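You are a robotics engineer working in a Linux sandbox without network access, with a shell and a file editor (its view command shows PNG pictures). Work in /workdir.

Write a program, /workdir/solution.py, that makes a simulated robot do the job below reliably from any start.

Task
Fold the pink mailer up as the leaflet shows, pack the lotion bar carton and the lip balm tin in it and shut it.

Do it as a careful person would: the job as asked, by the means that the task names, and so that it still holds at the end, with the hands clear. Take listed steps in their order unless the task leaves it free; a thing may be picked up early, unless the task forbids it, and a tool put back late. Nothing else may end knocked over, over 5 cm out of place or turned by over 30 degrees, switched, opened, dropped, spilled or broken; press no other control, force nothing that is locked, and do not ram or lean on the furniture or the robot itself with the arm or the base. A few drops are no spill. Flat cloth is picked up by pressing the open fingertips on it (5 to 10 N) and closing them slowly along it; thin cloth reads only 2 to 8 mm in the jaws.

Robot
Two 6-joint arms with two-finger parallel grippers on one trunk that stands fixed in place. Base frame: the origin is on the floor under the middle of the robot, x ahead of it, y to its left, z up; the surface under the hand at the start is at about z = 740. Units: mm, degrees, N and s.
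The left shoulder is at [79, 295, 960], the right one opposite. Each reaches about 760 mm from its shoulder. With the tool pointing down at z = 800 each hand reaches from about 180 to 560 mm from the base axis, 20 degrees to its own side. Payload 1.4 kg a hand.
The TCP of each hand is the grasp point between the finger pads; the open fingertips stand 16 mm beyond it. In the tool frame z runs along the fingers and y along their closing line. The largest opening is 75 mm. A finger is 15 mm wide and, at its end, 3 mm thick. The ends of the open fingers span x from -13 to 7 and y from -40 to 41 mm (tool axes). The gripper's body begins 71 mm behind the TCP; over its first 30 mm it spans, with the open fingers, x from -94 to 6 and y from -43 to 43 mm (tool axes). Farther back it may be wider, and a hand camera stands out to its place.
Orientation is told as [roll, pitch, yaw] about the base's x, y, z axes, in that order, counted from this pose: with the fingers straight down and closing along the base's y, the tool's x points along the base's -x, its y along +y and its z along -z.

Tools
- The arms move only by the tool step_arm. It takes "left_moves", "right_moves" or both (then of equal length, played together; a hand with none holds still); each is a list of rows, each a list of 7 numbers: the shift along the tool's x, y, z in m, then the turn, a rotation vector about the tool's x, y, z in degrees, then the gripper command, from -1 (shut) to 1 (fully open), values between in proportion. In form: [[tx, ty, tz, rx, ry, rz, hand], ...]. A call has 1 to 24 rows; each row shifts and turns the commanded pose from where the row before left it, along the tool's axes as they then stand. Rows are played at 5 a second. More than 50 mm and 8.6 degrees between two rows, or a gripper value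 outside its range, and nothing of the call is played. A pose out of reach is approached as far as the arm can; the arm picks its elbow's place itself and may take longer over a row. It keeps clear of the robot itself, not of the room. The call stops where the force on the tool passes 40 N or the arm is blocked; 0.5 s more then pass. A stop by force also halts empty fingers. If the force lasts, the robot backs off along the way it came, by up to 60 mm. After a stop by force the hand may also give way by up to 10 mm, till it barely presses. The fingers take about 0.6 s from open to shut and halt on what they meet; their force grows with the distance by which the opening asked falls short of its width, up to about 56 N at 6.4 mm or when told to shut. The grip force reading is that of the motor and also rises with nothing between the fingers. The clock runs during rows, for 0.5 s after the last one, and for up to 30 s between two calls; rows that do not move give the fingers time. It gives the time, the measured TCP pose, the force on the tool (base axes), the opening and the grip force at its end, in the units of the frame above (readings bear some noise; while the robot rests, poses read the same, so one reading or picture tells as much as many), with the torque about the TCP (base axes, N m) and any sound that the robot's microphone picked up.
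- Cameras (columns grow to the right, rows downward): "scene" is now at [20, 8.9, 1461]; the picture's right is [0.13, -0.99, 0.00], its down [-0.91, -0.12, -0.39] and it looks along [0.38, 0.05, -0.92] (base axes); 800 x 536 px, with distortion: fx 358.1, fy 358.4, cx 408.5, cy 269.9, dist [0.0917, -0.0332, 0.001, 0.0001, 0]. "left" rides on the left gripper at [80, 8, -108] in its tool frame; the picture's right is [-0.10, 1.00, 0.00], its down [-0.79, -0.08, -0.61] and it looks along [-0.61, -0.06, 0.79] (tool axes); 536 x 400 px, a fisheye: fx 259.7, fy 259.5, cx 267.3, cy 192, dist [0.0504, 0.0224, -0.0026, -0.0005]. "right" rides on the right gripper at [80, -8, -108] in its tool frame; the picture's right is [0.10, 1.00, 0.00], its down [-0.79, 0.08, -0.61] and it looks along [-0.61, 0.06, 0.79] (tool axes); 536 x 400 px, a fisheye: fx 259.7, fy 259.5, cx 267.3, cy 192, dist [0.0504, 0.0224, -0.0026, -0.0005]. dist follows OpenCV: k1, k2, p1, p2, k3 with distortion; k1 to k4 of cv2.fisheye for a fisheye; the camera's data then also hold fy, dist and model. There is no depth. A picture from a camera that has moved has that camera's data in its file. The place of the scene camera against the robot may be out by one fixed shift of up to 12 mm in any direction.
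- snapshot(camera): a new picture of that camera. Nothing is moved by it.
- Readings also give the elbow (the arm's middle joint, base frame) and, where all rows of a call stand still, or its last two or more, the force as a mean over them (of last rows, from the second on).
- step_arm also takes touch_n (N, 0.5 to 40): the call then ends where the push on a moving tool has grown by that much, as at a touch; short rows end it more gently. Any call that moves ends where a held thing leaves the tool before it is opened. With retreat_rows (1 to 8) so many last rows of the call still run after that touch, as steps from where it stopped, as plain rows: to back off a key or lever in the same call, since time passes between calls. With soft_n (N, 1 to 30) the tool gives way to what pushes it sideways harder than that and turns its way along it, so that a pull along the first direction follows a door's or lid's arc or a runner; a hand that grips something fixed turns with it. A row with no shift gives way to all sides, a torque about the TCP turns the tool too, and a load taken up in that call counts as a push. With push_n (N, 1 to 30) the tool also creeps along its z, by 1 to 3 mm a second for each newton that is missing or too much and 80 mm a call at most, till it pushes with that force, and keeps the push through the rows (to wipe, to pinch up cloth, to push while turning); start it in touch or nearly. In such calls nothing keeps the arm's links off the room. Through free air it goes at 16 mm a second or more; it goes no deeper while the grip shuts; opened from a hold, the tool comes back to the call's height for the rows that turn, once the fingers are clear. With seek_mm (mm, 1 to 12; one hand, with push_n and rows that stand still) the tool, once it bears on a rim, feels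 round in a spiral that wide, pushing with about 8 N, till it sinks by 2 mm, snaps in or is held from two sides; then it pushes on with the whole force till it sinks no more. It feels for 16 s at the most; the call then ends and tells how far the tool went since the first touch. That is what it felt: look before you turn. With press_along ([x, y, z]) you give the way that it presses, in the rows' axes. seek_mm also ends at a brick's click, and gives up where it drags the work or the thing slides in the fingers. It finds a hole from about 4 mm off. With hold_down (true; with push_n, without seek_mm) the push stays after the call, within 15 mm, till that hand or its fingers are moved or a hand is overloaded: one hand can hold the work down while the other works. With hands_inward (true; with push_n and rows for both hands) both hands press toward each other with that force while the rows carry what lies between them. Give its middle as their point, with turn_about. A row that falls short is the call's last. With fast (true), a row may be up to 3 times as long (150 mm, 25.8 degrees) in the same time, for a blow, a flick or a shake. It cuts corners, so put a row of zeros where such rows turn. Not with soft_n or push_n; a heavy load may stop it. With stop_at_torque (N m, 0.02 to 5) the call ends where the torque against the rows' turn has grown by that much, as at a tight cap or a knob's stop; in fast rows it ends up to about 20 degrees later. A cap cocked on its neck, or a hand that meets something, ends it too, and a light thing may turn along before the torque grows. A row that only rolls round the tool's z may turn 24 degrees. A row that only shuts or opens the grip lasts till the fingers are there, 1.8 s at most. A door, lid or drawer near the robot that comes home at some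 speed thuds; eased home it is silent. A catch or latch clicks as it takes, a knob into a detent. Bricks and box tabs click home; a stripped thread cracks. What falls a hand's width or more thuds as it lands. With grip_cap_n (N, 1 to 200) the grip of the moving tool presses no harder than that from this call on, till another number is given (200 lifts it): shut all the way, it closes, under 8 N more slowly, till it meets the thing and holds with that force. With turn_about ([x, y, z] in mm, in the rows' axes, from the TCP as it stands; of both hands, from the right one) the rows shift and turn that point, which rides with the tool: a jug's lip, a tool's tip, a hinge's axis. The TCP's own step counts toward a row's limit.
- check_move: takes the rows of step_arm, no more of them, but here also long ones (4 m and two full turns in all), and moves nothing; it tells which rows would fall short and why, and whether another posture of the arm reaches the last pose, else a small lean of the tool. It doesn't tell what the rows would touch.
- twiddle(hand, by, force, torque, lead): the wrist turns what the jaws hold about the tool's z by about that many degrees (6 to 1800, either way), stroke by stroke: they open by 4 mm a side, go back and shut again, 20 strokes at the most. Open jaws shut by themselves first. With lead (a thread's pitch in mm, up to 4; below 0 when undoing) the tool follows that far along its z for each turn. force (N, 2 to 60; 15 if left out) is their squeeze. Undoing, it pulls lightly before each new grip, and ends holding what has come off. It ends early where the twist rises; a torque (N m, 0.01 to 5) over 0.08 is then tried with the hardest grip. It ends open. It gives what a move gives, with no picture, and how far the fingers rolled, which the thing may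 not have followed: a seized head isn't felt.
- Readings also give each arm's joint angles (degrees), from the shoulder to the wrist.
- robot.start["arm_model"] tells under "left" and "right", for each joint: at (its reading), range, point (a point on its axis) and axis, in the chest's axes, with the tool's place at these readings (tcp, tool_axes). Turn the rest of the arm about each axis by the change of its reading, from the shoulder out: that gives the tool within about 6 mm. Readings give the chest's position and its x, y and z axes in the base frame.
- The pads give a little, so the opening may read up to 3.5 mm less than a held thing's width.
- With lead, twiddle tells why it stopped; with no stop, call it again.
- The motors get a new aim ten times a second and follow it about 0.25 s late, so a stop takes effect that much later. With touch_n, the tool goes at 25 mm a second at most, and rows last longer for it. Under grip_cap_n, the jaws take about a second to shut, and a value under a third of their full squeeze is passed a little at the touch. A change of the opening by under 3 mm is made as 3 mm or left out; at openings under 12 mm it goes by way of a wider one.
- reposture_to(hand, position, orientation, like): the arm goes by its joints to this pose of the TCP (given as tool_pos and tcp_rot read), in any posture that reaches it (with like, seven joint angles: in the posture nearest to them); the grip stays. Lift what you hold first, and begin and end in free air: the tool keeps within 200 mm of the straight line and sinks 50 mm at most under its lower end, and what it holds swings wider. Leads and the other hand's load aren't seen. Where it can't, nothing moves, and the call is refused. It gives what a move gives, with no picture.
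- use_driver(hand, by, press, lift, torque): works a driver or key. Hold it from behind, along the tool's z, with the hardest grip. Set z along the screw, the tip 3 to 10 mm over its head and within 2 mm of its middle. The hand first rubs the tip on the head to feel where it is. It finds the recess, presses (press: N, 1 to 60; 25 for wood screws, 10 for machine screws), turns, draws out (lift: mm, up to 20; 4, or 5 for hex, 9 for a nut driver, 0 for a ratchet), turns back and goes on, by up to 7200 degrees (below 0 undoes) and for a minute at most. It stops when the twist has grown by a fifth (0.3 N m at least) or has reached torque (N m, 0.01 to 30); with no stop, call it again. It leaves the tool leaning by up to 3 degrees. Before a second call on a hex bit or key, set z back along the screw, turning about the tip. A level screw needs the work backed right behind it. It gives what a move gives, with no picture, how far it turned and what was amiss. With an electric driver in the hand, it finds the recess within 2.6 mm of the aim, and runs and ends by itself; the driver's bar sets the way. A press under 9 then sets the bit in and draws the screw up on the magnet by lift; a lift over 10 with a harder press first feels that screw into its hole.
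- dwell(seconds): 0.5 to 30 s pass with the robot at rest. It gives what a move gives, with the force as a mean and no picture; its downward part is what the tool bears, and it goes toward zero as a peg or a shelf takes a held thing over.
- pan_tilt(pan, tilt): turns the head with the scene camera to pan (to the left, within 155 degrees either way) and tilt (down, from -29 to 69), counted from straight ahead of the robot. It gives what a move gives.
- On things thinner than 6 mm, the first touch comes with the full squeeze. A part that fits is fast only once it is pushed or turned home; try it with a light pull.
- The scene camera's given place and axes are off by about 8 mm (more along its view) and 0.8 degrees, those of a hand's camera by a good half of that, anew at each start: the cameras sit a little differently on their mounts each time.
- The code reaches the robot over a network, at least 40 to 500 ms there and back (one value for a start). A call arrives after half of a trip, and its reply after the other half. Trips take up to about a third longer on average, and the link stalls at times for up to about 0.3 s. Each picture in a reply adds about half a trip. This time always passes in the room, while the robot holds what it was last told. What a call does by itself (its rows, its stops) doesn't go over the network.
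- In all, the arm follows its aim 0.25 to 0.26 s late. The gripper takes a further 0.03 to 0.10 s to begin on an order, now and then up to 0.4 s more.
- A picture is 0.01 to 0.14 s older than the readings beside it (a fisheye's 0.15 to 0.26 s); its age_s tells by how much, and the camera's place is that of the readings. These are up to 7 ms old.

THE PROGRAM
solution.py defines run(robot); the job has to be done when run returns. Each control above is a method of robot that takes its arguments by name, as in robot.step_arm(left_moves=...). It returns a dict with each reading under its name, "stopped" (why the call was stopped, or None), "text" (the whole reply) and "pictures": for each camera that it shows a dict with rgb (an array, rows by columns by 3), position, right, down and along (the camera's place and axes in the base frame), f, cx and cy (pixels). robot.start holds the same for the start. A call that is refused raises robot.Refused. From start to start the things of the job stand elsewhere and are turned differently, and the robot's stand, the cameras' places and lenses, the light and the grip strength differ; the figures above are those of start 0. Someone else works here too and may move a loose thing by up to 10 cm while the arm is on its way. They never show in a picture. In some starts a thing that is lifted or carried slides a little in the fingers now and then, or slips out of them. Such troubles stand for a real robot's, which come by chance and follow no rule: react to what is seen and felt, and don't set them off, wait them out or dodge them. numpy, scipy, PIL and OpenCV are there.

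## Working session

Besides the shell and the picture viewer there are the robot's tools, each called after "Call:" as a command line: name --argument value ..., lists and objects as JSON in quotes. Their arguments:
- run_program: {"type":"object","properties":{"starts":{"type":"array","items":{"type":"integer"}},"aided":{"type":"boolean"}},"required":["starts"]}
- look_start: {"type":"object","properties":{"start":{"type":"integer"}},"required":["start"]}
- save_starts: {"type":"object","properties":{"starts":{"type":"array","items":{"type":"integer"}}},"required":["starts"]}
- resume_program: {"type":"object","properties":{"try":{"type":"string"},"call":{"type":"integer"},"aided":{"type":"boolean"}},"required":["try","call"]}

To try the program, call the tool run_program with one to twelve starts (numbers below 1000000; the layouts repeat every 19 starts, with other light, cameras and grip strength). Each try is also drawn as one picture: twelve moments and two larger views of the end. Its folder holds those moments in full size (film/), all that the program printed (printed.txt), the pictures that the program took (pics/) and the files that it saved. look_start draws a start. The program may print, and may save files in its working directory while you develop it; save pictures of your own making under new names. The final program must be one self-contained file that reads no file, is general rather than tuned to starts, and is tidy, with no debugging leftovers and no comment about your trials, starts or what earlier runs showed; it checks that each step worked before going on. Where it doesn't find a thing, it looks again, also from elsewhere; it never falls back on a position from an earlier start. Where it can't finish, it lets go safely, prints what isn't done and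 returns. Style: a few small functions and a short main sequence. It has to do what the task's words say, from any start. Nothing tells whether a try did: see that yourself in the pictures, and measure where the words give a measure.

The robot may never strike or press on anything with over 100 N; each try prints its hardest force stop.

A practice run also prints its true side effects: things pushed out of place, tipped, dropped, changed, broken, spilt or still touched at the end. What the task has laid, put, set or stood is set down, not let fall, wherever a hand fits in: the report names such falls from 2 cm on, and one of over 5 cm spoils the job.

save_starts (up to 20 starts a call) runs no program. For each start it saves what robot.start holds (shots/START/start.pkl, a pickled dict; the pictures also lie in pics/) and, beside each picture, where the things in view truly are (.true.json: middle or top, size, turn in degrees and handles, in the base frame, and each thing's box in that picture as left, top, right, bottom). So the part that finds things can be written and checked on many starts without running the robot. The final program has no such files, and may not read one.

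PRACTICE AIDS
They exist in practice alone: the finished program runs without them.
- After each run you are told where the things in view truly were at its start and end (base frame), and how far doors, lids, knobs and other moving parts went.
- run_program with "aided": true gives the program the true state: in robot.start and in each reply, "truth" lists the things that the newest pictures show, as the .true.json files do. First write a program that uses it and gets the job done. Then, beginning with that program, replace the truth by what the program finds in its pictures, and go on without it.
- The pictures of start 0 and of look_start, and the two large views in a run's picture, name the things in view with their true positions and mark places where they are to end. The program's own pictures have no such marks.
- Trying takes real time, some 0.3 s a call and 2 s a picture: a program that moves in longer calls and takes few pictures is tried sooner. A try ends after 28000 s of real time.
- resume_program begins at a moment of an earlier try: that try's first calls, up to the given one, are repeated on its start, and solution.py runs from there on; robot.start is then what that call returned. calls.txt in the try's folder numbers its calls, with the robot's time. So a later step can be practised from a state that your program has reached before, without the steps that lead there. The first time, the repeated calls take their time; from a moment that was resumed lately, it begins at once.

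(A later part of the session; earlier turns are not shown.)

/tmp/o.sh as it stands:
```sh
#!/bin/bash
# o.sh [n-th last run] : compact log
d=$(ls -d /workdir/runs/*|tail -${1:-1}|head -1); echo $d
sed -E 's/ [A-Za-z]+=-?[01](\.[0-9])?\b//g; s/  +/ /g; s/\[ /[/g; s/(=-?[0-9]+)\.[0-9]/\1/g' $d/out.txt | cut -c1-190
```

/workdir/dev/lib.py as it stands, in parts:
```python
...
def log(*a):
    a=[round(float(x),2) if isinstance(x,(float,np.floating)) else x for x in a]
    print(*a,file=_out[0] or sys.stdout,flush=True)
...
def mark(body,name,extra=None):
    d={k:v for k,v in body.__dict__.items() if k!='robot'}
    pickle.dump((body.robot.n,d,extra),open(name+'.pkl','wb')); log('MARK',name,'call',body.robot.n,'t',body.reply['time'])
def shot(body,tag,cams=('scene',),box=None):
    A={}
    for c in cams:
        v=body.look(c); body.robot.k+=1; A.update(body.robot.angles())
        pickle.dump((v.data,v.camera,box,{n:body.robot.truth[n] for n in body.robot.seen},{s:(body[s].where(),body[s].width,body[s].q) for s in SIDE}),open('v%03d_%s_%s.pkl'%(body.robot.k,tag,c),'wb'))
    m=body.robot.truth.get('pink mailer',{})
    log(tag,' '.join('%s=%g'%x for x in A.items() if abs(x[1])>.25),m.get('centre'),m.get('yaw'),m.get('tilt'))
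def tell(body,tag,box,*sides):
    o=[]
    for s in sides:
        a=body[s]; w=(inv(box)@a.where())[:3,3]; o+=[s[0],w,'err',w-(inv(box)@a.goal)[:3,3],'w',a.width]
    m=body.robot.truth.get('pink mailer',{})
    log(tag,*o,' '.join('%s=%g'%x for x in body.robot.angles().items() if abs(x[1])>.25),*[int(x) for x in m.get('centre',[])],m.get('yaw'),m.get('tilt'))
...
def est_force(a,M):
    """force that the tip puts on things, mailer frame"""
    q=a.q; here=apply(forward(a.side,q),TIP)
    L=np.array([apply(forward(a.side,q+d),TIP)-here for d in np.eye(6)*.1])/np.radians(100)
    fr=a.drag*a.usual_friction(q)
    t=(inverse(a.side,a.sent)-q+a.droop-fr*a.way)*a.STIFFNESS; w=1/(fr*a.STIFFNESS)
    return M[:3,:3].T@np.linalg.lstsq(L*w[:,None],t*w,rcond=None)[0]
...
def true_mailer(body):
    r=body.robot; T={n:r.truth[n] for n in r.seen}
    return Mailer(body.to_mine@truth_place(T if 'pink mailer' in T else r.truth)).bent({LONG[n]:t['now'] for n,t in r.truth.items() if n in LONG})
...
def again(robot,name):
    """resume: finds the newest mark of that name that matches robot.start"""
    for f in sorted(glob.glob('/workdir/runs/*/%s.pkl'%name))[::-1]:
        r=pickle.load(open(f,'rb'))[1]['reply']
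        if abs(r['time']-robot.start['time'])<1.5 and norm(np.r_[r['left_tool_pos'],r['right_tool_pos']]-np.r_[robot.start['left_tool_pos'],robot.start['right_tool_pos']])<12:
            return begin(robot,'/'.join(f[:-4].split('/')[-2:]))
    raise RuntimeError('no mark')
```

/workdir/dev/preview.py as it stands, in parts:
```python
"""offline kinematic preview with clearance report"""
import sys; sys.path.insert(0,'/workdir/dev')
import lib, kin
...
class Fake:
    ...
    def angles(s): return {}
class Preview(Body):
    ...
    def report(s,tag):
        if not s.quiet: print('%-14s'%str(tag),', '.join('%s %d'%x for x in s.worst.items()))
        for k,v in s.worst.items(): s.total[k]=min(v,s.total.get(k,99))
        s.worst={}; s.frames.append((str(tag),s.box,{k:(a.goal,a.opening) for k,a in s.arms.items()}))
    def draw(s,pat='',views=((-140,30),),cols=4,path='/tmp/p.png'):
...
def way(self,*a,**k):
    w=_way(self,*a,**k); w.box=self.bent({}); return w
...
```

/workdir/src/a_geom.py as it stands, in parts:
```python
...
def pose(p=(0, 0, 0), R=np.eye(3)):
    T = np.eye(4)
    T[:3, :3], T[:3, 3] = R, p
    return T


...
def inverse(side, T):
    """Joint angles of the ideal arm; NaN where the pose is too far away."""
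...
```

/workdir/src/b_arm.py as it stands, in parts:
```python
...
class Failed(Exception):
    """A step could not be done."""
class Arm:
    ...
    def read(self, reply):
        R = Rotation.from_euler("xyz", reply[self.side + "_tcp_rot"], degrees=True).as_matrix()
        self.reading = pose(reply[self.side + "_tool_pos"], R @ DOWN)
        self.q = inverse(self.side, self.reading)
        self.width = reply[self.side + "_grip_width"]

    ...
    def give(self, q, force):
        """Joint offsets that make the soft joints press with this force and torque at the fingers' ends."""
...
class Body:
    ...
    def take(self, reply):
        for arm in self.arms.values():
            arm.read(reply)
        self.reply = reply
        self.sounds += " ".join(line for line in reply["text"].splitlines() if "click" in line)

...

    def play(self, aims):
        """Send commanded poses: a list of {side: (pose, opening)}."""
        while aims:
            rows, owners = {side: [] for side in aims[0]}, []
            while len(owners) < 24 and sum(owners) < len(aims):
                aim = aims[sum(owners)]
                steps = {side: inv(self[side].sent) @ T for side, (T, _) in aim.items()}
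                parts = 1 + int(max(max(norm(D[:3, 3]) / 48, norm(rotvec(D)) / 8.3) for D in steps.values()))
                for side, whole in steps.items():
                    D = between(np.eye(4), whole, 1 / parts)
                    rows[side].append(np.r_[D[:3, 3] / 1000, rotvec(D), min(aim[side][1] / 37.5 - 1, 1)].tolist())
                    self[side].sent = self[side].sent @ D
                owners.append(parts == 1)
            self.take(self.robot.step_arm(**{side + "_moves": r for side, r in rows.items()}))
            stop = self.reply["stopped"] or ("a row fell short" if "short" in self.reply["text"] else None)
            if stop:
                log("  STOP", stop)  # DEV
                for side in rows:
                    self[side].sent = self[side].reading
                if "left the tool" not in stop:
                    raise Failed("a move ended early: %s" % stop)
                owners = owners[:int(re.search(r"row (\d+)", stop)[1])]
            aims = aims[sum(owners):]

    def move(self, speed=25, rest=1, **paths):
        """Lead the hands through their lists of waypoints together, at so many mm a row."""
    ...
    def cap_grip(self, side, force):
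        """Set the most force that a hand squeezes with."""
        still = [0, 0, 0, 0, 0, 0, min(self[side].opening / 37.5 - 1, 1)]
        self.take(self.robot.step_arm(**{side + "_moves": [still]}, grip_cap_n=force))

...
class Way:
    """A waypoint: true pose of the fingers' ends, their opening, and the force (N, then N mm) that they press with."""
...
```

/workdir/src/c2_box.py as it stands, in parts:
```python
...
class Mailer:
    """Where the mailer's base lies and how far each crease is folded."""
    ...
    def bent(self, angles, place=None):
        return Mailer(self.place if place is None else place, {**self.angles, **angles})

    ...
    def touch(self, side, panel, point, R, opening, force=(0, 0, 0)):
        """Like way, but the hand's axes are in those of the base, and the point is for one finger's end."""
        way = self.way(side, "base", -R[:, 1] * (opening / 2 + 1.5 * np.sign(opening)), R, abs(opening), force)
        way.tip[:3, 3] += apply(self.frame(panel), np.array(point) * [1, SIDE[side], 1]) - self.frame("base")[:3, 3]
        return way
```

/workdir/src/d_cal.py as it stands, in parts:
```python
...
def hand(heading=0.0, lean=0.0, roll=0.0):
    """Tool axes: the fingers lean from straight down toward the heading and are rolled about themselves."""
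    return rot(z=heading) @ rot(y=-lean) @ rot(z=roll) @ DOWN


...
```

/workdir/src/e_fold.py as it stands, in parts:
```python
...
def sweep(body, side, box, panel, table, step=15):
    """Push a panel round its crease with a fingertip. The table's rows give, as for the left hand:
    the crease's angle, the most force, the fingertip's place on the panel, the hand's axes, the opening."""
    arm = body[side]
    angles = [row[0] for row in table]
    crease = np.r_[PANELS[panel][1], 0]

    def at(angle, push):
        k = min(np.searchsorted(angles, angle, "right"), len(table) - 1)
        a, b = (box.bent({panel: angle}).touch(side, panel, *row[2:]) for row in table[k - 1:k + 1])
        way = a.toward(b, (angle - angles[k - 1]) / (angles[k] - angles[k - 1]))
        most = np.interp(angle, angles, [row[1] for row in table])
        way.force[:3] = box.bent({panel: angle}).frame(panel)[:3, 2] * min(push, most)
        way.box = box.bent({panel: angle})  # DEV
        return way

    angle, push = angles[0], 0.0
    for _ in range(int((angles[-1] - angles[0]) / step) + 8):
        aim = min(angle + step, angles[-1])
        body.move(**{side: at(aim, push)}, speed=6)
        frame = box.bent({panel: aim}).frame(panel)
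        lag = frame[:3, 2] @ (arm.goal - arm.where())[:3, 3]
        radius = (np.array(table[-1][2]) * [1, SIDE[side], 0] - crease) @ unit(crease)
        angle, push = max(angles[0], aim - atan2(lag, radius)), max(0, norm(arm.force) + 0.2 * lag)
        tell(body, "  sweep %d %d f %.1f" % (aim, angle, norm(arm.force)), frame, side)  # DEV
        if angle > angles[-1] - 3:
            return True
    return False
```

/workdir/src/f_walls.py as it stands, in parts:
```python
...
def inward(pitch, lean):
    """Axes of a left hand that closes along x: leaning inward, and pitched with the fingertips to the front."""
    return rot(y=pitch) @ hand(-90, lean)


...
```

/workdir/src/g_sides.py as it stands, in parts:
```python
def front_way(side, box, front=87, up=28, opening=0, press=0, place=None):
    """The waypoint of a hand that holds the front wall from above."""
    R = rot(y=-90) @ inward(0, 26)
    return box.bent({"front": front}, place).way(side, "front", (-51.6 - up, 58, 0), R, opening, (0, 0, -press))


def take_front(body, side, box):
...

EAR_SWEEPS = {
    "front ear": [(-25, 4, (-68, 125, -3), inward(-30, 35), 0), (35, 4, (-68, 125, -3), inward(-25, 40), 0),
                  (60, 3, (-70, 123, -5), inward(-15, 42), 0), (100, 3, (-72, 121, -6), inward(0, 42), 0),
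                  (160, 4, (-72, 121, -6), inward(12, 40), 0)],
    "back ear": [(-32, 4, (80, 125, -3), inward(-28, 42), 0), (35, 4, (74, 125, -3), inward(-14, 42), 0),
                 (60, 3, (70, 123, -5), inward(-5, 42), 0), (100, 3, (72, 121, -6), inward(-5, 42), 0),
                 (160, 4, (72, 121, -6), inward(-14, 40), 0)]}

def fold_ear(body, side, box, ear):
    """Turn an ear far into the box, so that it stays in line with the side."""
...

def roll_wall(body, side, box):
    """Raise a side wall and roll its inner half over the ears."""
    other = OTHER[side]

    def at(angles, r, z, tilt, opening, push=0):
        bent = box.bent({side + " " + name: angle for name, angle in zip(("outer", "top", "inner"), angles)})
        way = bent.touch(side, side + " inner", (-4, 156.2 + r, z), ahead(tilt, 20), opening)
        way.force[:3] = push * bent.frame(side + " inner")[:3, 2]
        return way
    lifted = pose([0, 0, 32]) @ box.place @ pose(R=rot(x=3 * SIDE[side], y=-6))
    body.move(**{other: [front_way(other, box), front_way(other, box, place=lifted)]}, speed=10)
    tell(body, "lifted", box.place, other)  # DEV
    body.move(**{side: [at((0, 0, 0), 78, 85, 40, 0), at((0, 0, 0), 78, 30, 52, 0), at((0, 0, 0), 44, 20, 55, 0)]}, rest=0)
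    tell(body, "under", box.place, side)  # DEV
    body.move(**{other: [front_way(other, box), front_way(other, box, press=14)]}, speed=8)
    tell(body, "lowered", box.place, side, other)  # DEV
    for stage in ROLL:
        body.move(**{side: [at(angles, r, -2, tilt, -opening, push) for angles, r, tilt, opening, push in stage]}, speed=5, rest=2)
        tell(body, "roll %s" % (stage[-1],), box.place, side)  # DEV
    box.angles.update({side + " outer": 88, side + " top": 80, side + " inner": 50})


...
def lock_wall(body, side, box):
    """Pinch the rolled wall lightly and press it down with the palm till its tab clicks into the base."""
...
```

```bash
cd /workdir; python - <<'E'
import re
p='src/b_arm.py'; s=open(p).read()
s=s.replace('''    def play(self, aims):
        """Send commanded poses: a list of {side: (pose, opening)}."""''','''    def play(self, aims, **options):
        """Send commanded poses: a list of {side: (pose, opening)}."""''')
s=s.replace('''for side, r in rows.items()}))
            stop''','''for side, r in rows.items()}, **options))
            stop''')
s=s.replace('''                for side in rows:
                    self[side].sent = self[side].reading
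''','''                idle = {side: (arm.sent, arm.opening) for side, arm in self.arms.items()}
                aims = [{**idle, **aim} for aim in aims + aims[-1:]]
                for arm in self.arms.values():
                    arm.sent = arm.reading
''') if False else s
s=s.replace('''        still = [0, 0, 0, 0, 0, 0, min(self[side].opening / 37.5 - 1, 1)]
        self.take(self.robot.step_arm(**{side + "_moves": [still]}, grip_cap_n=force))''','''        self.play([{side: (self[side].sent, self[side].opening)}], grip_cap_n=force)''')
open(p,'w').write(s)
p='src/g_sides.py'; s=open(p).read()
s=s.replace('''[(-32, 4, (80, 125, -3), inward(-28, 42), 0), (35, 4, (74, 125, -3), inward(-14, 42), 0),''','''[(-38, 4, (76, 130, -3), inward(-18, 52), 0), (0, 4, (76, 124, -3), inward(-18, 50), 0),
                 (35, 4, (74, 124, -3), inward(-14, 44), 0),''')
s=s.replace('''def roll_wall(''','''def raise_lid(body, side, box):
    """Nudge the lid forward from behind, so that it and the back wall come to rest upright."""
    def at(back, lid, x=240):
        return box.bent({"back": back, "lid": lid}).touch(side, "lid", (x, 52, -4), hand(-65, 65), 0)
    back, lid = box.angles["back"] - 7, box.angles["lid"]
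    body.move(**{side: [Way(pose([-40, 60 * SIDE[side], 70]) @ at(back, lid).tip, 0), Way(pose([0, 0, 50]) @ at(back, lid).tip), at(back, lid)]}, rest=0)
    tell(body, "behind lid", box.place, side)  # DEV
    body.move(**{side: [at(85, -10), at(94, 4)]}, speed=15)
    tell(body, "lid pushed", box.place, side)  # DEV
    body.move(**{side: [at(82, -8), at(82, -8, 290)]}, speed=12, rest=0)
    box.angles.update(back=85, lid=-4)


def roll_wall(''')
s=s.replace('''    lifted = pose([0, 0, 32]) @ box.place @ pose(R=rot(x=3 * SIDE[side], y=-6))
    body.move(**{other: [front_way(other, box), front_way(other, box, place=lifted)]}, speed=10)''','''    edge = pose([0, (215 if box.angles[other + " outer"] < 45 else 105) * SIDE[other], 0])
    lifted = box.place @ edge @ pose(R=rot(x=7 * SIDE[side])) @ inv(edge)
    body.move(**{other: [front_way(other, box), front_way(other, box, place=lifted)]}, speed=4)''')
open(p,'w').write(s)
E
cat > /tmp/t.py <<'E'
import sys; sys.path.insert(0,'/workdir/dev')
from preview import *
b=Preview(); b.sounds=''; box=b.box=Mailer(pose([440,0,TABLE])).bent(dict(front=83,back=81,lid=-15)); S,O='left','right'
for s in SIDE: box.angles[s+' back ear']=-7
b.move(left=box.way('left','base',(0,160,82),inward(0,32),60)); b.worst={}
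for k in range(2):
    take_front(b,O,box)
    for e in EAR_SWEEPS: fold_ear(b,S,box,e)
    if k==0: box.angles['back']=72; raise_lid(b,S,box)
    roll_wall(b,S,box); lock_wall(b,S,box)
    b.move(**{O:[front_way(O,box),front_way(O,box,opening=40),front_way(O,box,87,95,40)]}); b.move(**{O:box.way(O,'base',(-40,170,100),inward(0,32),0)}); b.report('swap'); S,O=O,S
b.draw(cols=4)
E
python /tmp/t.py | cut -c1-200
```

```text
F held         
front ear start l tip/left front ear -11
front ear      l tip/left front ear -13, hands 45
back ear start hands 53, l tip/left front ear -16, l tip/left back ear -9, l finger/left wing 0
back ear       l tip/left back ear -12, hands 50
behind lid     l tip/left back ear -13, far -621, l tip/tuck -23
lid pushed     far -609, l tip/tuck -24, l finger/tuck -1
lifted         l tip/tuck -24, l finger/tuck 0
under          r tip/front -22, r finger/front -1
lowered        r tip/front -20, r finger/front -1
roll ((50, 8, 3), 42, 45, 0, 1) l tip/left inner -19
roll ((90, 55, 10), 25, 0, 50, 1.5) l tip/left inner -28, hands 47
roll ((90, 90, 15), 16, 0, 34, 5) hands 49, l tip/left inner -22
roll ((90, 90, 65), 27, 0, 22, 3) hands 46, l tip/left inner -27
low            hands 47, l tip/left inner -29, l finger/left inner -28
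pinch 24       hands 53, l tip/left inner -21, l finger/left inner -29
pinch 16       hands 53, l tip/left inner -13, l finger/left inner -28
pinch 12       hands 53, l tip/left outer -6, l finger/left outer -7, l finger/left top 0, l finger/left inner -24
pinch 9        hands 53, l tip/left back ear -12, l tip/left outer -30, l finger/left front ear -2, l finger/left back ear -5, l finger/left outer -27, l finger/left top 0, l finger/left inner -24
drag 0         hands 54, l tip/left back ear -12, l tip/left outer -30, l finger/left front ear -7, l finger/left back ear -11, l finger/left outer -30, l finger/left top -1, l finger/left inner -29, 
drag 3         l tip/left back ear -12, l tip/left outer -30, l finger/left front ear -7, l finger/left back ear -11, l finger/left outer -30, l finger/left top -1, l finger/left inner -28, l body/lef
drag 6         l tip/left back ear -12, l tip/left outer -30, l finger/left front ear -7, l finger/left back ear -11, l finger/left outer -30, l finger/left top -1, l finger/left inner -28, l body/lef
drag 9         l tip/left back ear -12, l tip/left outer -30, l finger/left front ear -7, l finger/left back ear -11, l finger/left outer -30, l finger/left top -1, l finger/left inner -28, l body/lef
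press 5        hands 54, l finger/left inner -29, l body/left front ear 6, l body/left outer 4, l body/left top 3, l body/left inner 3
press 8        hands 54, l finger/left inner -28, l body/left front ear 7, l body/left outer 5, l body/left top 3, l body/left inner 3
press 11       hands 54, l finger/left inner -28, l body/left front ear 7, l body/left outer 5, l body/left top 3, l body/left inner 3
press 14       hands 54, l finger/left inner -28, l body/left front ear 7, l body/left outer 5, l body/left top 3, l body/left inner 3
locked         hands 48, l finger/left inner -29, l body/left front ear 7, l body/left outer 5, l body/left top 4, l body/left inner 4, l tip/left inner -29
swap           hands 44, hands* 44
F held         
front ear start r tip/right front ear -11
front ear      r tip/right front ear -13, hands 44
back ear start hands 51, r tip/right front ear -16, r tip/right back ear -9, r finger/right wing -11, r body/right wing 7
back ear       r tip/right back ear -12, r finger/right wing -7, r body/right wing -8, hands 46
lifted         r tip/right back ear -13, r body/right wing 0
under          l finger/left inner -5, l finger/left top -3
lowered        l finger/left inner -1
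roll ((50, 8, 3), 42, 45, 0, 1) r tip/right inner -19
roll ((90, 55, 10), 25, 0, 50, 1.5) r tip/right inner -28, hands 41
roll ((90, 90, 15), 16, 0, 34, 5) hands 42, r tip/right inner -22
roll ((90, 90, 65), 27, 0, 22, 3) hands 44, r tip/right inner -27
low            hands 46, r tip/right inner -29, r finger/right inner -28
pinch 24       hands 51, r tip/right inner -21, r finger/right inner -29
pinch 16       hands 51, r tip/right inner -13, r finger/right inner -28
pinch 12       hands 51, r tip/right outer -6, r finger/right outer -7, r finger/right top 0, r finger/right inner -24
pinch 9        hands 51, r tip/right back ear -12, r tip/right outer -30, r finger/right front ear -2, r finger/right back ear -5, r finger/right outer -27, r finger/right top 0, r finger/right inner 
drag 0         hands 51, r tip/right back ear -12, r tip/right outer -30, r finger/right front ear -7, r finger/right back ear -11, r finger/right outer -30, r finger/right top -1, r finger/right inne
drag 3         hands 54, r tip/right back ear -12, r tip/right outer -30, r finger/right front ear -7, r finger/right back ear -11, r finger/right outer -30, r finger/right top -1, r finger/right inne
drag 6         hands 54, r tip/right back ear -12, r tip/right outer -30, r finger/right front ear -7, r finger/right back ear -11, r finger/right outer -30, r finger/right top -1, r finger/right inne
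drag 9         hands 54, r tip/right back ear -12, r tip/right outer -30, r finger/right front ear -7, r finger/right back ear -11, r finger/right outer -30, r finger/right top -1, r finger/right inne
press 5        hands 53, r finger/right inner -29, r body/right front ear 6, r body/right outer 4, r body/right top 3, r body/right inner 3
press 8        hands 53, r finger/right inner -28, r body/right front ear 7, r body/right outer 5, r body/right top 3, r body/right inner 3
press 11       hands 53, r finger/right inner -28, r body/right front ear 7, r body/right outer 5, r body/right top 3, r body/right inner 3
press 14       hands 53, r finger/right inner -28, r body/right front ear 7, r body/right outer 5, r body/right top 3, r body/right inner 3
locked         hands 42, r finger/right inner -29, r body/right front ear 7, r body/right outer 5, r body/right top 4, r body/right inner 4, r tip/right inner -29
swap           hands 42, hands* 38
```

```bash
cd /workdir; python - <<'E'
p='src/g_sides.py'; s=open(p).read()
s=s.replace('''EAR_SWEEPS = {''','''def release_front(body, side, box):
    path = [front_way(side, box), front_way(side, box, 85, 28, 30), front_way(side, box, 85, 100, 30)]
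    body.move(**{side: path + [stand_by(side, box)]}, speed=15, rest=0)


def stand_by(side, box):
    """Where a hand waits, with its camera on the mailer."""
    return box.way(side, "base", (-25, 190, 130), inward(-10, 28), 40)


EAR_SWEEPS = {''')
s=s.replace('(x, 52, -4), hand(-65, 65)','(x, 52, -10), hand(-65, 65)').replace('box.angles["back"] - 7','box.angles["back"] - 6')
s=s.replace('[at(82, -8), at(82, -8, 290)]','[at(82, -8), at(82, -8, 295), Way(pose([-110, 90 * SIDE[side], 0]) @ at(82, -8, 295).tip)]')
s=s.replace('''(60, 3, (70, 123, -5), inward(-5, 42), 0), (100, 3, (72, 121, -6), inward(-5, 42), 0),
                 (160, 4, (72, 121, -6), inward(-14, 40), 0)]}''','''(60, 3, (70, 123, -5), inward(-10, 44), 0), (100, 3, (72, 121, -6), inward(-8, 42), 0),
                 (168, 4, (72, 121, -6), inward(-14, 40), 0)]}''').replace('inward(-18, 50), 0),','inward(-18, 54), 0),').replace('inward(-14, 44), 0),','inward(-16, 50), 0),')
open(p,'w').write(s)
E
cat > /tmp/t.py <<'E'
import sys; sys.path.insert(0,'/workdir/dev')
from preview import *
b=Preview(); b.sounds=''; box=b.box=Mailer(pose([440,0,TABLE])).bent(dict(front=83,back=81,lid=-15)); S,O='left','right'
for s in SIDE: box.angles[s+' back ear']=-7
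b.move(left=box.way('left','base',(0,160,82),inward(0,32),60)); b.worst={}
def swap(S,O):
    b.move(**{S:stand_by(S,box)}); release_front(b,O,box); b.report('swap'); take_front(b,S,box); return O,S
take_front(b,O,box)
for e in EAR_SWEEPS: fold_ear(b,S,box,e)
S,O=swap(S,O)
for e in EAR_SWEEPS: fold_ear(b,S,box,e)
box.angles['back']=72; raise_lid(b,S,box)
roll_wall(b,S,box); lock_wall(b,S,box); S,O=swap(S,O)
roll_wall(b,S,box); lock_wall(b,S,box)
b.draw(cols=4)
E
python /tmp/t.py | grep -vE '^(roll|pinch|drag|press|low )' | cut -c1-200
cat > solution.py <<'E'
import sys; sys.path.insert(0,'/workdir/dev')
from lib import *
import lib
def see(body,box,tag,S,*cams):
    shot(body,tag,('scene',)+cams,box.place); t=true_mailer(body); box.place=t.place
    for k in ('back','lid'): box.angles[k]=t.angles[k]
    mark(body,tag,(box,S))
@quiet
def run(robot):
    body,(box,S)=again(robot,'frontear'); O=OTHER[S]; see(body,box,'go',S)
    def swap(S,O,tag):
        body.move(**{S:stand_by(S,box)}); release_front(body,O,box); see(body,box,tag,S,S,O); take_front(body,S,box); see(body,box,tag+'held',O,O); return O,S
    fold_ear(body,S,box,'back ear')
    S,O=swap(S,O,'ears1')
    for e in EAR_SWEEPS: fold_ear(body,S,box,e)
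    see(body,box,'ears2',S,S)
    raise_lid(body,S,box); body.move(**{S:stand_by(S,box)}); see(body,box,'lidup',S,S)
    roll_wall(body,S,box); see(body,box,'rolled',S)
    lock_wall(body,S,box)
    S,O=swap(S,O,'wall1')
    roll_wall(body,S,box); see(body,box,'rolled2',S)
    lock_wall(body,S,box)
    body.move(**{S:stand_by(S,box)}); release_front(body,O,box); see(body,box,'wall2',S,S,O)
E
```

```text
F held         
front ear start l tip/left front ear -11
front ear      l tip/left front ear -13, hands 45
back ear start hands 53, l tip/left front ear -16, l tip/left back ear -9, l finger/left wing 0
back ear       l tip/left back ear -11, hands 49, l body/left wing 6
swap           l tip/left back ear -13
F held         
front ear start r tip/right front ear -11
front ear      r tip/right front ear -13, hands 44
back ear start hands 51, r tip/right front ear -16, r tip/right back ear -9, r finger/right wing 0
back ear       r tip/right back ear -11, hands 45, r body/right wing 6
behind lid     r tip/right back ear -13, far -623, r tip/tuck -20
lid pushed     far -609, r tip/tuck -22, r finger/tuck -3
lifted         r tip/tuck -17, r finger/tuck -3
under          l tip/front -22, l finger/front -1
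lowered        l tip/front -20, l finger/front -1
locked         hands 42, r finger/right inner -29, r body/right front ear 7, r body/right outer 5, r body/right top 4, r body/right inner 4, r tip/right inner -29
swap           
F held         
lifted         
under          r finger/right inner -5, r finger/right top -3
lowered        r finger/right inner -1
locked         hands 48, l finger/left inner -29, l body/left front ear 7, l body/left outer 5, l body/left top 4, l body/left inner 4, l tip/left inner -29
```

Call:
resume_program --try "058_start7" --call 150 --aided true

```text
start 7: the program ran to its end; ended at 489 s after 136 calls; force stops 0; side effects: none; picture: runs/060_start7/film.png
truly, at the start (base frame, mm): pink mailer middle [451.0, -112.0, 741.0], turned -119.0 degrees; lotion bar carton middle [564.0, 212.0, 749.0], turned -99.0 degrees; pink mailer inside top [454.0, -114.0, 743.0], turned -119.0 degrees; lip balm tin middle [575.0, -368.0, 748.0], turned -84.0 degrees; pink mailer right inner wall middle [360.0, -274.0, 741.0], turned to -0.0 degrees (shut 90.0, open 0.0); pink mailer right wall top middle [376.0, -245.0, 741.0], turned to -0.0 degrees (shut 90.0, open 0.0); pink mailer right outer wall middle [393.0, -216.0, 741.0], turned to -0.0 degrees (shut 90.0, open 0.0); pink mailer right back ear middle [469.0, -245.0, 741.0], turned to 0.0 degrees (shut 90.0, open 0.0)
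truly, at the end (base frame, mm): pink mailer middle [432.0, -6.0, 741.0], turned -94.0 degrees; lotion bar carton middle [564.0, 212.0, 749.0], turned -99.0 degrees; pink mailer inside top [436.0, -6.0, 743.0], turned -94.0 degrees; pink mailer left inner wall middle [445.0, 175.0, 760.0], turned to -0.6 degrees (shut 90.0, open 0.0); pink mailer right inner wall middle [419.0, -188.0, 757.0], turned to -0.8 degrees (shut 90.0, open 0.0); pink mailer left wall top middle [443.0, 146.0, 744.0], turned to 29.0 degrees (shut 90.0, open 0.0); pink mailer right front ear middle [391.0, -98.0, 773.0], turned to 64.9 degrees (shut 90.0, open 0.0); pink mailer right wall top middle [421.0, -158.0, 743.0], turned to 26.2 degrees (shut 90.0, open 0.0); pink mailer left front ear middle [406.0, 85.0, 773.0], turned to 80.0 degrees (shut 90.0, open 0.0); pink mailer right outer wall middle [424.0, -125.0, 741.0], turned to -0.0 degrees (shut 90.0, open 0.0); pink mailer left outer wall middle [441.0, 113.0, 742.0], turned to 0.9 degrees (shut 90.0, open 0.0); pink mailer right back ear middle [485.0, -117.0, 769.0], turned to 7.8 degrees (shut 90.0, open 0.0); pink mailer left back ear middle [501.0, 97.0, 769.0], turned to 6.2 degrees (shut 90.0, open 0.0); pink mailer left lid wing middle [549.0, 85.0, 834.0], turned to -1.4 degrees (shut 90.0, open 0.0); pink mailer right lid wing middle [534.0, -113.0, 834.0], turned to -1.4 degrees (shut 90.0, open 0.0); pink mailer front wall middle [378.0, -2.0, 772.0], turned to 83.6 degrees (shut 90.0, open 0.0)
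truly, parts that move: pink mailer right inner wall turns from 90 (shut) to 0 (open) degrees: -0 at the start, -0.8 to 11 on the way, -0.8 at the end; pink mailer right wall top turns from 90 (shut) to 0 (open) degrees: -0 at the start, -0.5 to 26.2 on the way, 26.2 at the end; pink mailer right outer wall turns from 90 (shut) to 0 (open) degrees: -0 at the start, -1.2 to 4.6 on the way, -0 at the end; pink mailer right back ear turns from 90 (shut) to 0 (open) degrees: 0 at the start, -7.2 to 20 on the way, 7.8 at the end; pink mailer left front ear turns from 90 (shut) to 0 (open) degrees: -2.4 at the start, -2.4 to 162.8 on the way, 80 at the end; pink mailer front wall turns from 90 (shut) to 0 (open) degrees: 86.5 at the start, 82.2 to 92.7 on the way, 83.6 at the end; pink mailer left outer wall turns from 90 (shut) to 0 (open) degrees: 0 at the start, -1.3 to 4.4 on the way, 0.9 at the end; pink mailer right front ear turns from 90 (shut) to 0 (open) degrees: -2.4 at the start, -2.4 to 159.2 on the way, 64.9 at the end
```

```bash
/tmp/o.sh | grep -v sweep
```

```text
/workdir/runs/060_start7
go F=86 B=80 Lfe=-2 Lbe=-7 Rfe=83 Rbe=-7 [440.0, 1.0, 742.0] -93.0 0
MARK go call 151 t 259.3
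back ear start r [83. -116.6 21.9] err [-2.2 2. 1.2] w 0.0 F=86 B=79 Lfe=-2 Lbe=-7 Rfe=83 Rbe=-6 440 1 742 -93.0 0
back ear r [38.7 -125.5 29.6] err [11. -13.4 4.2] w 0.0 F=91 B=99 Lfe=-2 Lbe=-7 Rfe=83 Rbe=20 439 3 746 -93.0 4
ears1 Lfe=-2 Lbe=-7 Rfe=83 Rbe=6 F=83 [438.0, 8.0, 741.0] -93.0 0
MARK ears1 call 174 t 291.9
F held r [-52.5 -58.6 29.1] err [0.6 -0.6 -0.4] w 2.2 F=86 B=79 Lfe=-2 Rfe=83 Rbe=6 439 8 742 -93.0 0
ears1held F=86 B=79 Lfe=-2 Rfe=83 Rbe=6 [439.0, 8.0, 742.0] -93.0 0
MARK ears1held call 184 t 305.4
front ear start l [-72.1 119.2 17.1] err [-0.1 -0.8 0.2] w 0.0 F=86 B=79 Lfe=-2 Lbe=-7 Rfe=83 Rbe=6 439 8 742 -93.0 0
front ear l [-36.4 53.7 23.2] err [-1.6 0.5 0.4] w 0.0 F=86 B=79 Lfe=162 Lbe=-7 Rfe=83 Rbe=6 440 6 742 -94.0 0
back ear start l [83.7 114.3 22.6] err [-2. -4.3 2.8] w 0.0 F=86 B=79 Lfe=85 Lbe=-4 Rfe=83 Rbe=6 440 6 742 -94.0 0
back ear l [39.2 124.8 31.6] err [11.2 13.1 5.6] w 0.0 F=92 B=100 Lfe=85 Lbe=18 Lw=-3 Rfe=83 Rbe=6 438 6 747 -94.0 6
ears2 F=88 B=80 Lfe=85 Lbe=5 Rfe=83 Rbe=6 [434.0, -5.0, 742.0] -94.0 0
MARK ears2 call 214 t 347.4
behind lid l [158.3 47.5 188.2] err [10.8 -4.5 28.1] w 0.0 F=88 B=80 lid=-24 Lfe=85 Rfe=83 Rbe=6 434 -5 741 -94.0 0
lid pushed l [51.4 49.1 213.2] err [11.9 -2.9 23.3] w 0.0 F=88 B=107 lid=-19 Lfe=85 Rfe=83 Rbe=6 434 -5 741 -94.0 0
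lidup F=88 B=80 lid=-17 Lfe=85 Rfe=83 Rbe=6 [434.0, -5.0, 742.0] -94.0 0
MARK lidup call 220 t 361.8
lifted r [-52.8 -64.4 45.9] err [0.3 -1.7 -2.5] w 2.2 F=82 B=79 Lfe=85 Lbe=5 Rfe=83 Rbe=6 Ro=3 Rt=2 434 -8 762 -94.0 9
under l [-5.7 199.8 25. ] err [-1.7 -0.4 3.5] w 0.0 F=82 B=78 Lfe=85 Lbe=5 Rfe=83 Rbe=6 Ro=3 Rt=2 434 -8 763 -94.0 9
lowered l [-5.1 199.8 23.8] err [-1.1 -0.4 2.3] w 0.0 r [-50. -57.8 30.7] err [3.1 0.2 1.3] w 2.2 F=86 B=75 Lfe=85 Lbe=5 Lo=3 Lt=10 Li=9 Rfe=83 Rbe=6 Ro=2 436 -3 745 -94.0 2
roll ((50, 8, 3), 42, 45, 0, 1) l [-7. 149.4 90.5] err [-3. -4. 0.7] w 0.0 F=86 B=67 Lfe=85 Lbe=6 Lt=29 Rfe=83 Rbe=6 436 -3 744 -94.0 1
roll ((90, 55, 10), 25, 0, 50, 1.5) l [-5.9 83.8 76.6] err [-1.9 -3.7 -2.1] w 49.3 F=86 B=67 Lfe=85 Lbe=6 Lt=29 Rfe=83 Rbe=6 436 -3 743 -94.0 1
roll ((90, 90, 15), 16, 0, 34, 5) l [-16.9 94.3 46.6] err [-12.9 10.3 -13.6] w 35.6 F=86 B=67 Lfe=85 Lbe=6 Lt=29 Rfe=83 Rbe=6 436 -4 743 -94.0 1
roll ((90, 90, 65), 27, 0, 22, 3) l [-12.2 97.8 33.5] err [-8.2 17. -5.3] w 21.7 F=86 B=67 Lfe=77 Lbe=6 Lt=29 Rfe=83 Rbe=6 436 -4 743 -94.0 1
rolled F=86 B=67 Lfe=77 Lbe=6 Lt=29 Rfe=83 Rbe=6 [436.0, -4.0, 743.0] -94.0 1
MARK rolled call 228 t 386.8
low l [22.7 85.3 22.8] err [-1.3 0.3 0.3] w 35.6 F=86 B=67 Lfe=77 Lbe=6 Lt=29 Rfe=83 Rbe=6 436 -4 743 -94.0 1
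pinch 24 l [23.5 84.6 23.7] err [-0.5 -0.4 2.2] w 22.6 F=86 B=67 Lfe=77 Lbe=6 Lt=29 Rfe=83 Rbe=6 436 -4 743 -94.0 1
pinch 16 l [23.5 84.9 23.6] err [-0.5 -0.1 2.1] w 16.7 F=86 B=67 Lfe=79 Lbe=6 Lt=29 Rfe=83 Rbe=6 436 -4 743 -94.0 1
pinch 12 l [23.2 84.6 23.4] err [-0.8 -0.4 1.9] w 10.8 F=86 B=67 Lfe=83 Lbe=6 Lt=29 Rfe=83 Rbe=6 436 -4 743 -94.0 1
pinch 9 l [23.2 84.7 23.4] err [-0.8 -0.3 1.9] w 9.3 F=86 B=67 Lfe=85 Lbe=6 Lt=29 Rfe=83 Rbe=6 436 -4 743 -94.0 1
drag 0 l [21.6 84.7 11.8] err [-3.4 -0.3 0.3] w 9.3 F=86 B=67 Lfe=85 Lbe=6 Lt=29 Rfe=83 Rbe=6 436 -4 742 -94.0 1
drag 3 l [20.2 84.2 9.6] err [-4.8 -0.8 -1.9] w 9.3 F=86 B=67 Lfe=86 Lbe=6 Lt=29 Rfe=83 Rbe=6 436 -4 742 -94.0 0
drag 6 l [20.2 84.1 9.9] err [-4.8 -0.9 -1.6] w 9.3 F=86 B=67 Lfe=86 Lbe=6 Lt=29 Rfe=83 Rbe=6 436 -4 742 -94.0 0
drag 9 l [21. 83.8 10.7] err [-4. -1.2 -0.8] w 9.3 F=86 B=67 Lfe=86 Lbe=6 Lt=29 Rfe=83 Rbe=6 436 -4 742 -94.0 0
press 5 l [20.2 82.6 8.9] err [-4.8 -2.4 -3.6] w 18.3 F=86 B=67 Lfe=80 Lbe=6 Lt=29 Rfe=83 Rbe=6 436 -4 742 -94.0 0
press 8 l [20.5 82.9 9.8] err [-4.5 -2.1 -2.7] w 18.3 F=86 B=67 Lfe=80 Lbe=6 Lt=29 Rfe=83 Rbe=6 436 -4 742 -94.0 0
press 11 l [21.5 83.9 10.6] err [-3.5 -1.1 -1.9] w 18.3 F=86 B=67 Lfe=80 Lbe=6 Lt=29 Rfe=83 Rbe=6 436 -4 742 -94.0 0
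press 14 l [21.6 84.9 10.7] err [-3.4 -0.1 -1.8] w 18.3 F=86 B=67 Lfe=80 Lbe=6 Lt=29 Rfe=83 Rbe=6 436 -4 742 -94.0 0
locked l [6. 82. 88.8] err [6. -3. 2.3] w 40.3 F=86 B=67 lid=-17 Lfe=80 Lbe=6 Lt=29 Rfe=83 Rbe=6 436 -4 742 -94.0 0
wall1 F=83 Lfe=80 Lbe=6 Lt=29 Rfe=83 Rbe=6 [436.0, -4.0, 741.0] -94.0 0
MARK wall1 call 249 t 418.4
F held l [-52.2 58.6 30.6] err [0.8 0.6 1.2] w 2.2 F=87 B=67 Lfe=80 Lbe=6 Lt=29 Rfe=83 Rbe=6 434 -4 742 -94.0 0
wall1held F=87 B=67 Lfe=80 Lbe=6 Lt=29 Rfe=83 Rbe=6 [434.0, -4.0, 742.0] -94.0 0
MARK wall1held call 257 t 429.2
lifted l [-54.1 63.5 33.3] err [-1. 1.6 -1.6] w 2.2 F=86 B=67 Lfe=80 Lbe=6 Lo=4 Lt=29 Rfe=83 Rbe=6 432 -1 752 -94.0 6
under r [-4.9 -202.7 19.6] err [-0.9 -2.5 -1.9] w 0.0 F=86 B=67 Lfe=80 Lbe=6 Lo=4 Lt=29 Rfe=83 Rbe=6 432 -1 753 -94.0 6
lowered r [-4.6 -202.3 19.7] err [-0.6 -2.1 -1.8] w 0.0 l [-52.5 56.6 30.7] err [0.6 -1.4 1.2] w 2.2 F=86 B=67 Lfe=80 Lbe=6 Lt=29 Rfe=83 Rbe=6 Ro=4 Rt=12 Ri=11 432 -5 742 -94.0 0
roll ((50, 8, 3), 42, 45, 0, 1) r [-4.3 -151.6 91.5] err [-0.3 1.7 1.7] w 0.0 F=86 B=66 Lfe=80 Lbe=6 Lt=29 Rfe=83 Rbe=7 Rt=26 432 -6 742 -94.0 0
roll ((90, 55, 10), 25, 0, 50, 1.5) r [-6.2 -84.5 78.6] err [-2.2 3. -0.2] w 49.9 F=86 B=66 Lfe=80 Lbe=6 Lt=29 Rfe=83 Rbe=7 Rt=26 432 -6 742 -94.0 0
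roll ((90, 90, 15), 16, 0, 34, 5) r [-14.2 -93.8 46.5] err [-10.2 -9.8 -13.7] w 32.9 F=86 B=66 Lfe=80 Lbe=6 Lt=29 Rfe=83 Rbe=7 Rt=26 432 -6 742 -94.0 0
roll ((90, 90, 65), 27, 0, 22, 3) r [-12.2 -100.2 32.6] err [-8.2 -19.5 -6.2] w 21.1 F=86 B=66 Lfe=80 Lbe=6 Lt=29 Rfe=78 Rbe=7 Rt=26 432 -6 742 -94.0 0
rolled2 F=86 B=66 Lfe=80 Lbe=6 Lt=29 Rfe=78 Rbe=7 Rt=26 [432.0, -6.0, 742.0] -94.0 0
MARK rolled2 call 265 t 454.5
low r [22.2 -83.4 22.7] err [-1.8 1.6 0.2] w 36.3 F=86 B=66 Lfe=80 Lbe=6 Lt=29 Rfe=78 Rbe=7 Rt=26 432 -6 742 -94.0 0
pinch 24 r [24.4 -81.9 24.1] err [0.4 3.1 2.6] w 23.2 F=86 B=66 Lfe=80 Lbe=6 Lt=29 Rfe=78 Rbe=7 Rt=26 432 -6 742 -94.0 0
pinch 16 r [24.5 -82.1 24.1] err [0.5 2.9 2.6] w 16.4 F=86 B=66 Lfe=80 Lbe=6 Lt=29 Rfe=80 Rbe=7 Rt=26 432 -6 742 -94.0 0
pinch 12 r [24.6 -82.2 24.2] err [0.6 2.8 2.7] w 13.3 F=86 B=66 Lfe=80 Lbe=6 Lt=29 Rfe=82 Rbe=7 Rt=26 432 -6 742 -94.0 0
pinch 9 r [24.8 -82.2 24.3] err [0.8 2.8 2.8] w 10.5 F=86 B=66 Lfe=80 Lbe=6 Lt=29 Rfe=83 Rbe=7 Rt=26 432 -6 742 -94.0 0
drag 0 r [29.5 -79.1 21.5] err [4.5 5.9 10. ] w 10.5 F=86 B=66 Lfe=80 Lbe=6 Lt=29 Rfe=84 Rbe=7 Rt=26 432 -6 742 -94.0 0
drag 3 r [29.8 -79.2 21.6] err [4.8 5.8 10.1] w 10.5 F=86 B=66 Lfe=80 Lbe=6 Lt=29 Rfe=84 Rbe=7 Rt=26 432 -6 741 -94.0 0
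drag 6 r [29.3 -76.7 22.2] err [4.3 8.3 10.7] w 10.5 F=87 B=66 Lfe=80 Lbe=6 Lt=29 Rfe=83 Rbe=7 Rt=26 432 -6 742 -94.0 0
drag 9 r [30.5 -77.5 22.4] err [5.5 7.5 10.9] w 10.5 F=87 B=66 Lfe=80 Lbe=6 Lt=29 Rfe=83 Rbe=7 Rt=26 432 -6 742 -94.0 0
press 5 r [30.1 -79. 21. ] err [5.1 6. 8.5] w 18.3 F=87 B=66 Lfe=80 Lbe=6 Lt=29 Rfe=78 Rbe=7 Rt=26 432 -6 742 -94.0 0
press 8 r [30.8 -80. 21.2] err [5.8 5. 8.7] w 18.3 F=87 B=66 Lfe=80 Lbe=6 Lt=29 Rfe=77 Rbe=7 Rt=26 432 -6 742 -94.0 0
press 11 r [30.3 -86.5 19.6] err [5.3 -1.5 7.1] w 18.3 F=87 B=66 Lfe=80 Lbe=6 Lt=29 Rfe=70 Rbe=7 Rt=26 432 -6 742 -94.0 0
press 14 r [30.1 -90.4 18.9] err [5.1 -5.4 6.4] w 18.6 F=87 B=66 Lfe=80 Lbe=6 Lt=29 Rfe=66 Rbe=7 Rt=26 432 -6 742 -94.0 0
locked r [1.7 -83.7 87.7] err [1.7 1.3 1.2] w 40.3 F=87 B=66 Lfe=80 Lbe=6 Lt=29 Rfe=64 Rbe=7 Rt=26 432 -6 742 -94.0 0
wall2 F=83 Lfe=80 Lbe=6 Lt=29 Rfe=64 Rbe=7 Rt=26 [432.0, -6.0, 741.0] -94.0 0
MARK wall2 call 286 t 487.9
```

```bash
/tmp/o.sh | sed -n 4,22p | sed -E 's/ w 0.0//; s/ L[fb]e=-?[0-9]+//g; s/ Rfe=83//'
```

```text
back ear start r [83. -116.6 21.9] err [-2.2 2. 1.2] F=86 B=79 Rbe=-6 440 1 742 -93.0 0
 sweep -13 -19 f 0.0 r [77.5 -125.3 -6.9] err [1.5 0.7 -3.9] F=86 B=84 440 1 742 -93.0 0
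 sweep 5 0 f 0.8 r [76.1 -125.5 -6.8] err [0.4 -1.5 -3.8] F=86 B=91 Rbe=10 440 1 742 -93.0 0
 sweep 24 17 f 1.5 r [75.5 -126.3 -7.9] err [1. -2.3 -4.9] F=88 B=97 Rbe=17 440 1 743 -93.0 2
 sweep 42 19 f 2.5 r [76.7 -124.8 -18.9] err [3.9 -1.1 -15.4] F=90 B=98 Rbe=17 439 1 745 -93.0 3
 sweep 44 19 f 3.6 r [76.4 -125.1 -19.9] err [3.8 -1.5 -16.2] F=90 B=99 Rbe=18 439 1 745 -93.0 3
 sweep 44 20 f 3.6 r [76.4 -125. -20.1] err [3.9 -1.4 -16.3] F=90 B=99 Rbe=18 439 1 745 -93.0 3
 sweep 45 21 f 3.6 r [76.4 -124.7 -20. ] err [4.1 -1.1 -16.2] F=90 B=99 Rbe=18 439 2 745 -93.0 3
 sweep 46 21 f 3.5 r [76.4 -124.4 -20.4] err [4.2 -0.8 -16.4] F=90 B=99 Rbe=18 439 2 745 -93.0 3
 sweep 46 21 f 3.5 r [76.4 -124.5 -20.6] err [4.3 -1. -16.6] F=90 B=99 Rbe=18 439 2 745 -93.0 3
 sweep 46 22 f 3.5 r [76.4 -124.6 -20.4] err [4.3 -1.1 -16.5] F=90 B=99 Rbe=19 439 2 745 -93.0 3
 sweep 47 23 f 3.5 r [76.7 -124.9 -20.2] err [4.7 -1.4 -16.2] F=90 B=99 Rbe=19 439 2 745 -93.0 4
 sweep 48 23 f 3.5 r [76.5 -125.2 -20.1] err [4.6 -1.7 -16.1] F=91 B=99 Rbe=19 439 2 746 -93.0 4
 sweep 48 24 f 3.4 r [76.6 -124.9 -20.3] err [4.8 -1.5 -16.2] F=91 B=99 Rbe=19 439 2 746 -93.0 4
 sweep 49 26 f 3.4 r [77.1 -125. -19.9] err [5.5 -1.6 -15.7] F=91 B=99 Rbe=19 439 2 746 -93.0 4
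 sweep 51 26 f 3.4 r [77.3 -124.3 -20.6] err [5.9 -1. -16.3] F=91 B=99 Rbe=19 439 2 746 -93.0 4
 sweep 51 26 f 3.3 r [77.3 -123.6 -21.1] err [5.9 -0.3 -16.8] F=91 B=99 Rbe=20 439 3 746 -93.0 4
back ear r [38.7 -125.5 29.6] err [11. -13.4 4.2] F=91 B=99 Rbe=20 439 3 746 -93.0 4
ears1 Rbe=6 F=83 [438.0, 8.0, 741.0] -93.0 0
```

```bash
cd /workdir; cat >> dev/lib.py <<'E'
def see(body,box,tag,S,*cams):
    shot(body,tag,('scene',)+cams,box.place); t=true_mailer(body); box.place=t.place
    for k in ('back','lid'): box.angles[k]=t.angles[k]
    mark(body,tag,(box,S))
E
python - <<'E'
p='src/e_fold.py'; s=open(p).read()
s=s.replace('''            return True
    return False''','''            return
    shot(body, "stuck", ("scene", "left", "right"), box.place)  # DEV
    raise Failed("the %s did not fold" % panel)''')
open(p,'w').write(s)
E
cat > solution.py <<'E'
import sys; sys.path.insert(0,'/workdir/dev')
from lib import *
@quiet
def run(robot):
    body,(box,S)=again(robot,'frontear'); O=OTHER[S]; see(body,box,'go',S)
    try: fold_ear(body,S,box,'back ear')
    except Failed: pass
    a=body[S]; log(a.q, inverse(S,a.sent)-a.q, a.way, est_force(a,box.place), a.give(a.q,a.force), body.reply[S+'_contact_force'])
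    for f in (5,7):
        body.move(**{S:Way(a.goal,0,box.place[:3,:3]@[-f*.7,f*.7,0])}); tell(body,'f%d'%f,box.place,S)
E
```

```text
(no output)
```

Call:
resume_program --try "058_start7" --call 150 --aided true

```text
start 7: the program ran to its end; ended at 285 s after 23 calls; force stops 0; side effects: mailer front is still touched; mailer right back ear is still touched; mailer right dust is still touched; picture: runs/061_start7/film.png
truly, at the start (base frame, mm): pink mailer middle [451.0, -112.0, 741.0], turned -119.0 degrees; lotion bar carton middle [564.0, 212.0, 749.0], turned -99.0 degrees; pink mailer inside top [454.0, -114.0, 743.0], turned -119.0 degrees; lip balm tin middle [575.0, -368.0, 748.0], turned -84.0 degrees; pink mailer right inner wall middle [360.0, -274.0, 741.0], turned to -0.0 degrees (shut 90.0, open 0.0); pink mailer right wall top middle [376.0, -245.0, 741.0], turned to -0.0 degrees (shut 90.0, open 0.0); pink mailer right outer wall middle [393.0, -216.0, 741.0], turned to -0.0 degrees (shut 90.0, open 0.0); pink mailer right back ear middle [469.0, -245.0, 741.0], turned to 0.0 degrees (shut 90.0, open 0.0)
truly, at the end (base frame, mm): pink mailer middle [439.0, 3.0, 746.0], turned -93.0 degrees; lotion bar carton middle [564.0, 212.0, 749.0], turned -99.0 degrees; pink mailer inside top [442.0, 3.0, 747.0], turned -93.0 degrees; pink mailer right back ear middle [469.0, -104.0, 776.0], turned to 20.5 degrees (shut 90.0, open 0.0); pink mailer left front ear middle [390.0, 114.0, 770.0], turned to -2.4 degrees (shut 90.0, open 0.0); pink mailer right outer wall middle [433.0, -116.0, 746.0], turned to -2.8 degrees (shut 90.0, open 0.0); pink mailer right wall top middle [431.0, -149.0, 744.0], turned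 to 1.0 degrees (shut 90.0, open 0.0); pink mailer front wall middle [386.0, 6.0, 773.0], turned to 91.0 degrees (shut 90.0, open 0.0); pink mailer right inner wall middle [429.0, -182.0, 744.0], turned to 0.8 degrees (shut 90.0, open 0.0); pink mailer right front ear middle [404.0, -82.0, 774.0], turned to 83.7 degrees (shut 90.0, open 0.0); pink mailer right lid wing middle [473.0, -97.0, 858.0], turned to -1.6 degrees (shut 90.0, open 0.0); pink mailer left outer wall middle [444.0, 122.0, 745.0], turned to 1.4 degrees (shut 90.0, open 0.0); pink mailer left back ear middle [490.0, 109.0, 776.0], turned to -7.2 degrees (shut 90.0, open 0.0); pink mailer left wall top middle [446.0, 156.0, 745.0], turned to 0.0 degrees (shut 90.0, open 0.0); pink mailer back wall middle [481.0, 2.0, 778.0], turned to 103.0 degrees (shut 90.0, open 0.0); pink mailer left lid wing middle [482.0, 102.0, 856.0], turned to -0.0 degrees (shut 90.0, open 0.0)
truly, parts that move: pink mailer right inner wall turns from 90 (shut) to 0 (open) degrees: -0 at the start, -0 to 0.8 on the way, 0.8 at the end; pink mailer right wall top turns from 90 (shut) to 0 (open) degrees: -0 at the start, -0.5 to 1 on the way, 1 at the end; pink mailer right outer wall turns from 90 (shut) to 0 (open) degrees: -0 at the start, -2.8 to 0.1 on the way, -2.8 at the end; pink mailer right back ear turns from 90 (shut) to 0 (open) degrees: 0 at the start, -7.2 to 20.5 on the way, 20.5 at the end; pink mailer left front ear turns from 90 (shut) to 0 (open) degrees: -2.4 at the start, -2.4 to -2.4 on the way, -2.4 at the end; pink mailer front wall turns from 90 (shut) to 0 (open) degrees: 86.6 at the start, 86.6 to 91.6 on the way, 91 at the end; pink mailer right front ear turns from 90 (shut) to 0 (open) degrees: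 83.7 at the start, 83.7 to 83.7 on the way, 83.7 at the end; pink mailer left outer wall turns from 90 (shut) to 0 (open) degrees: 0 at the start, 0 to 1.4 on the way, 1.4 at the end
```

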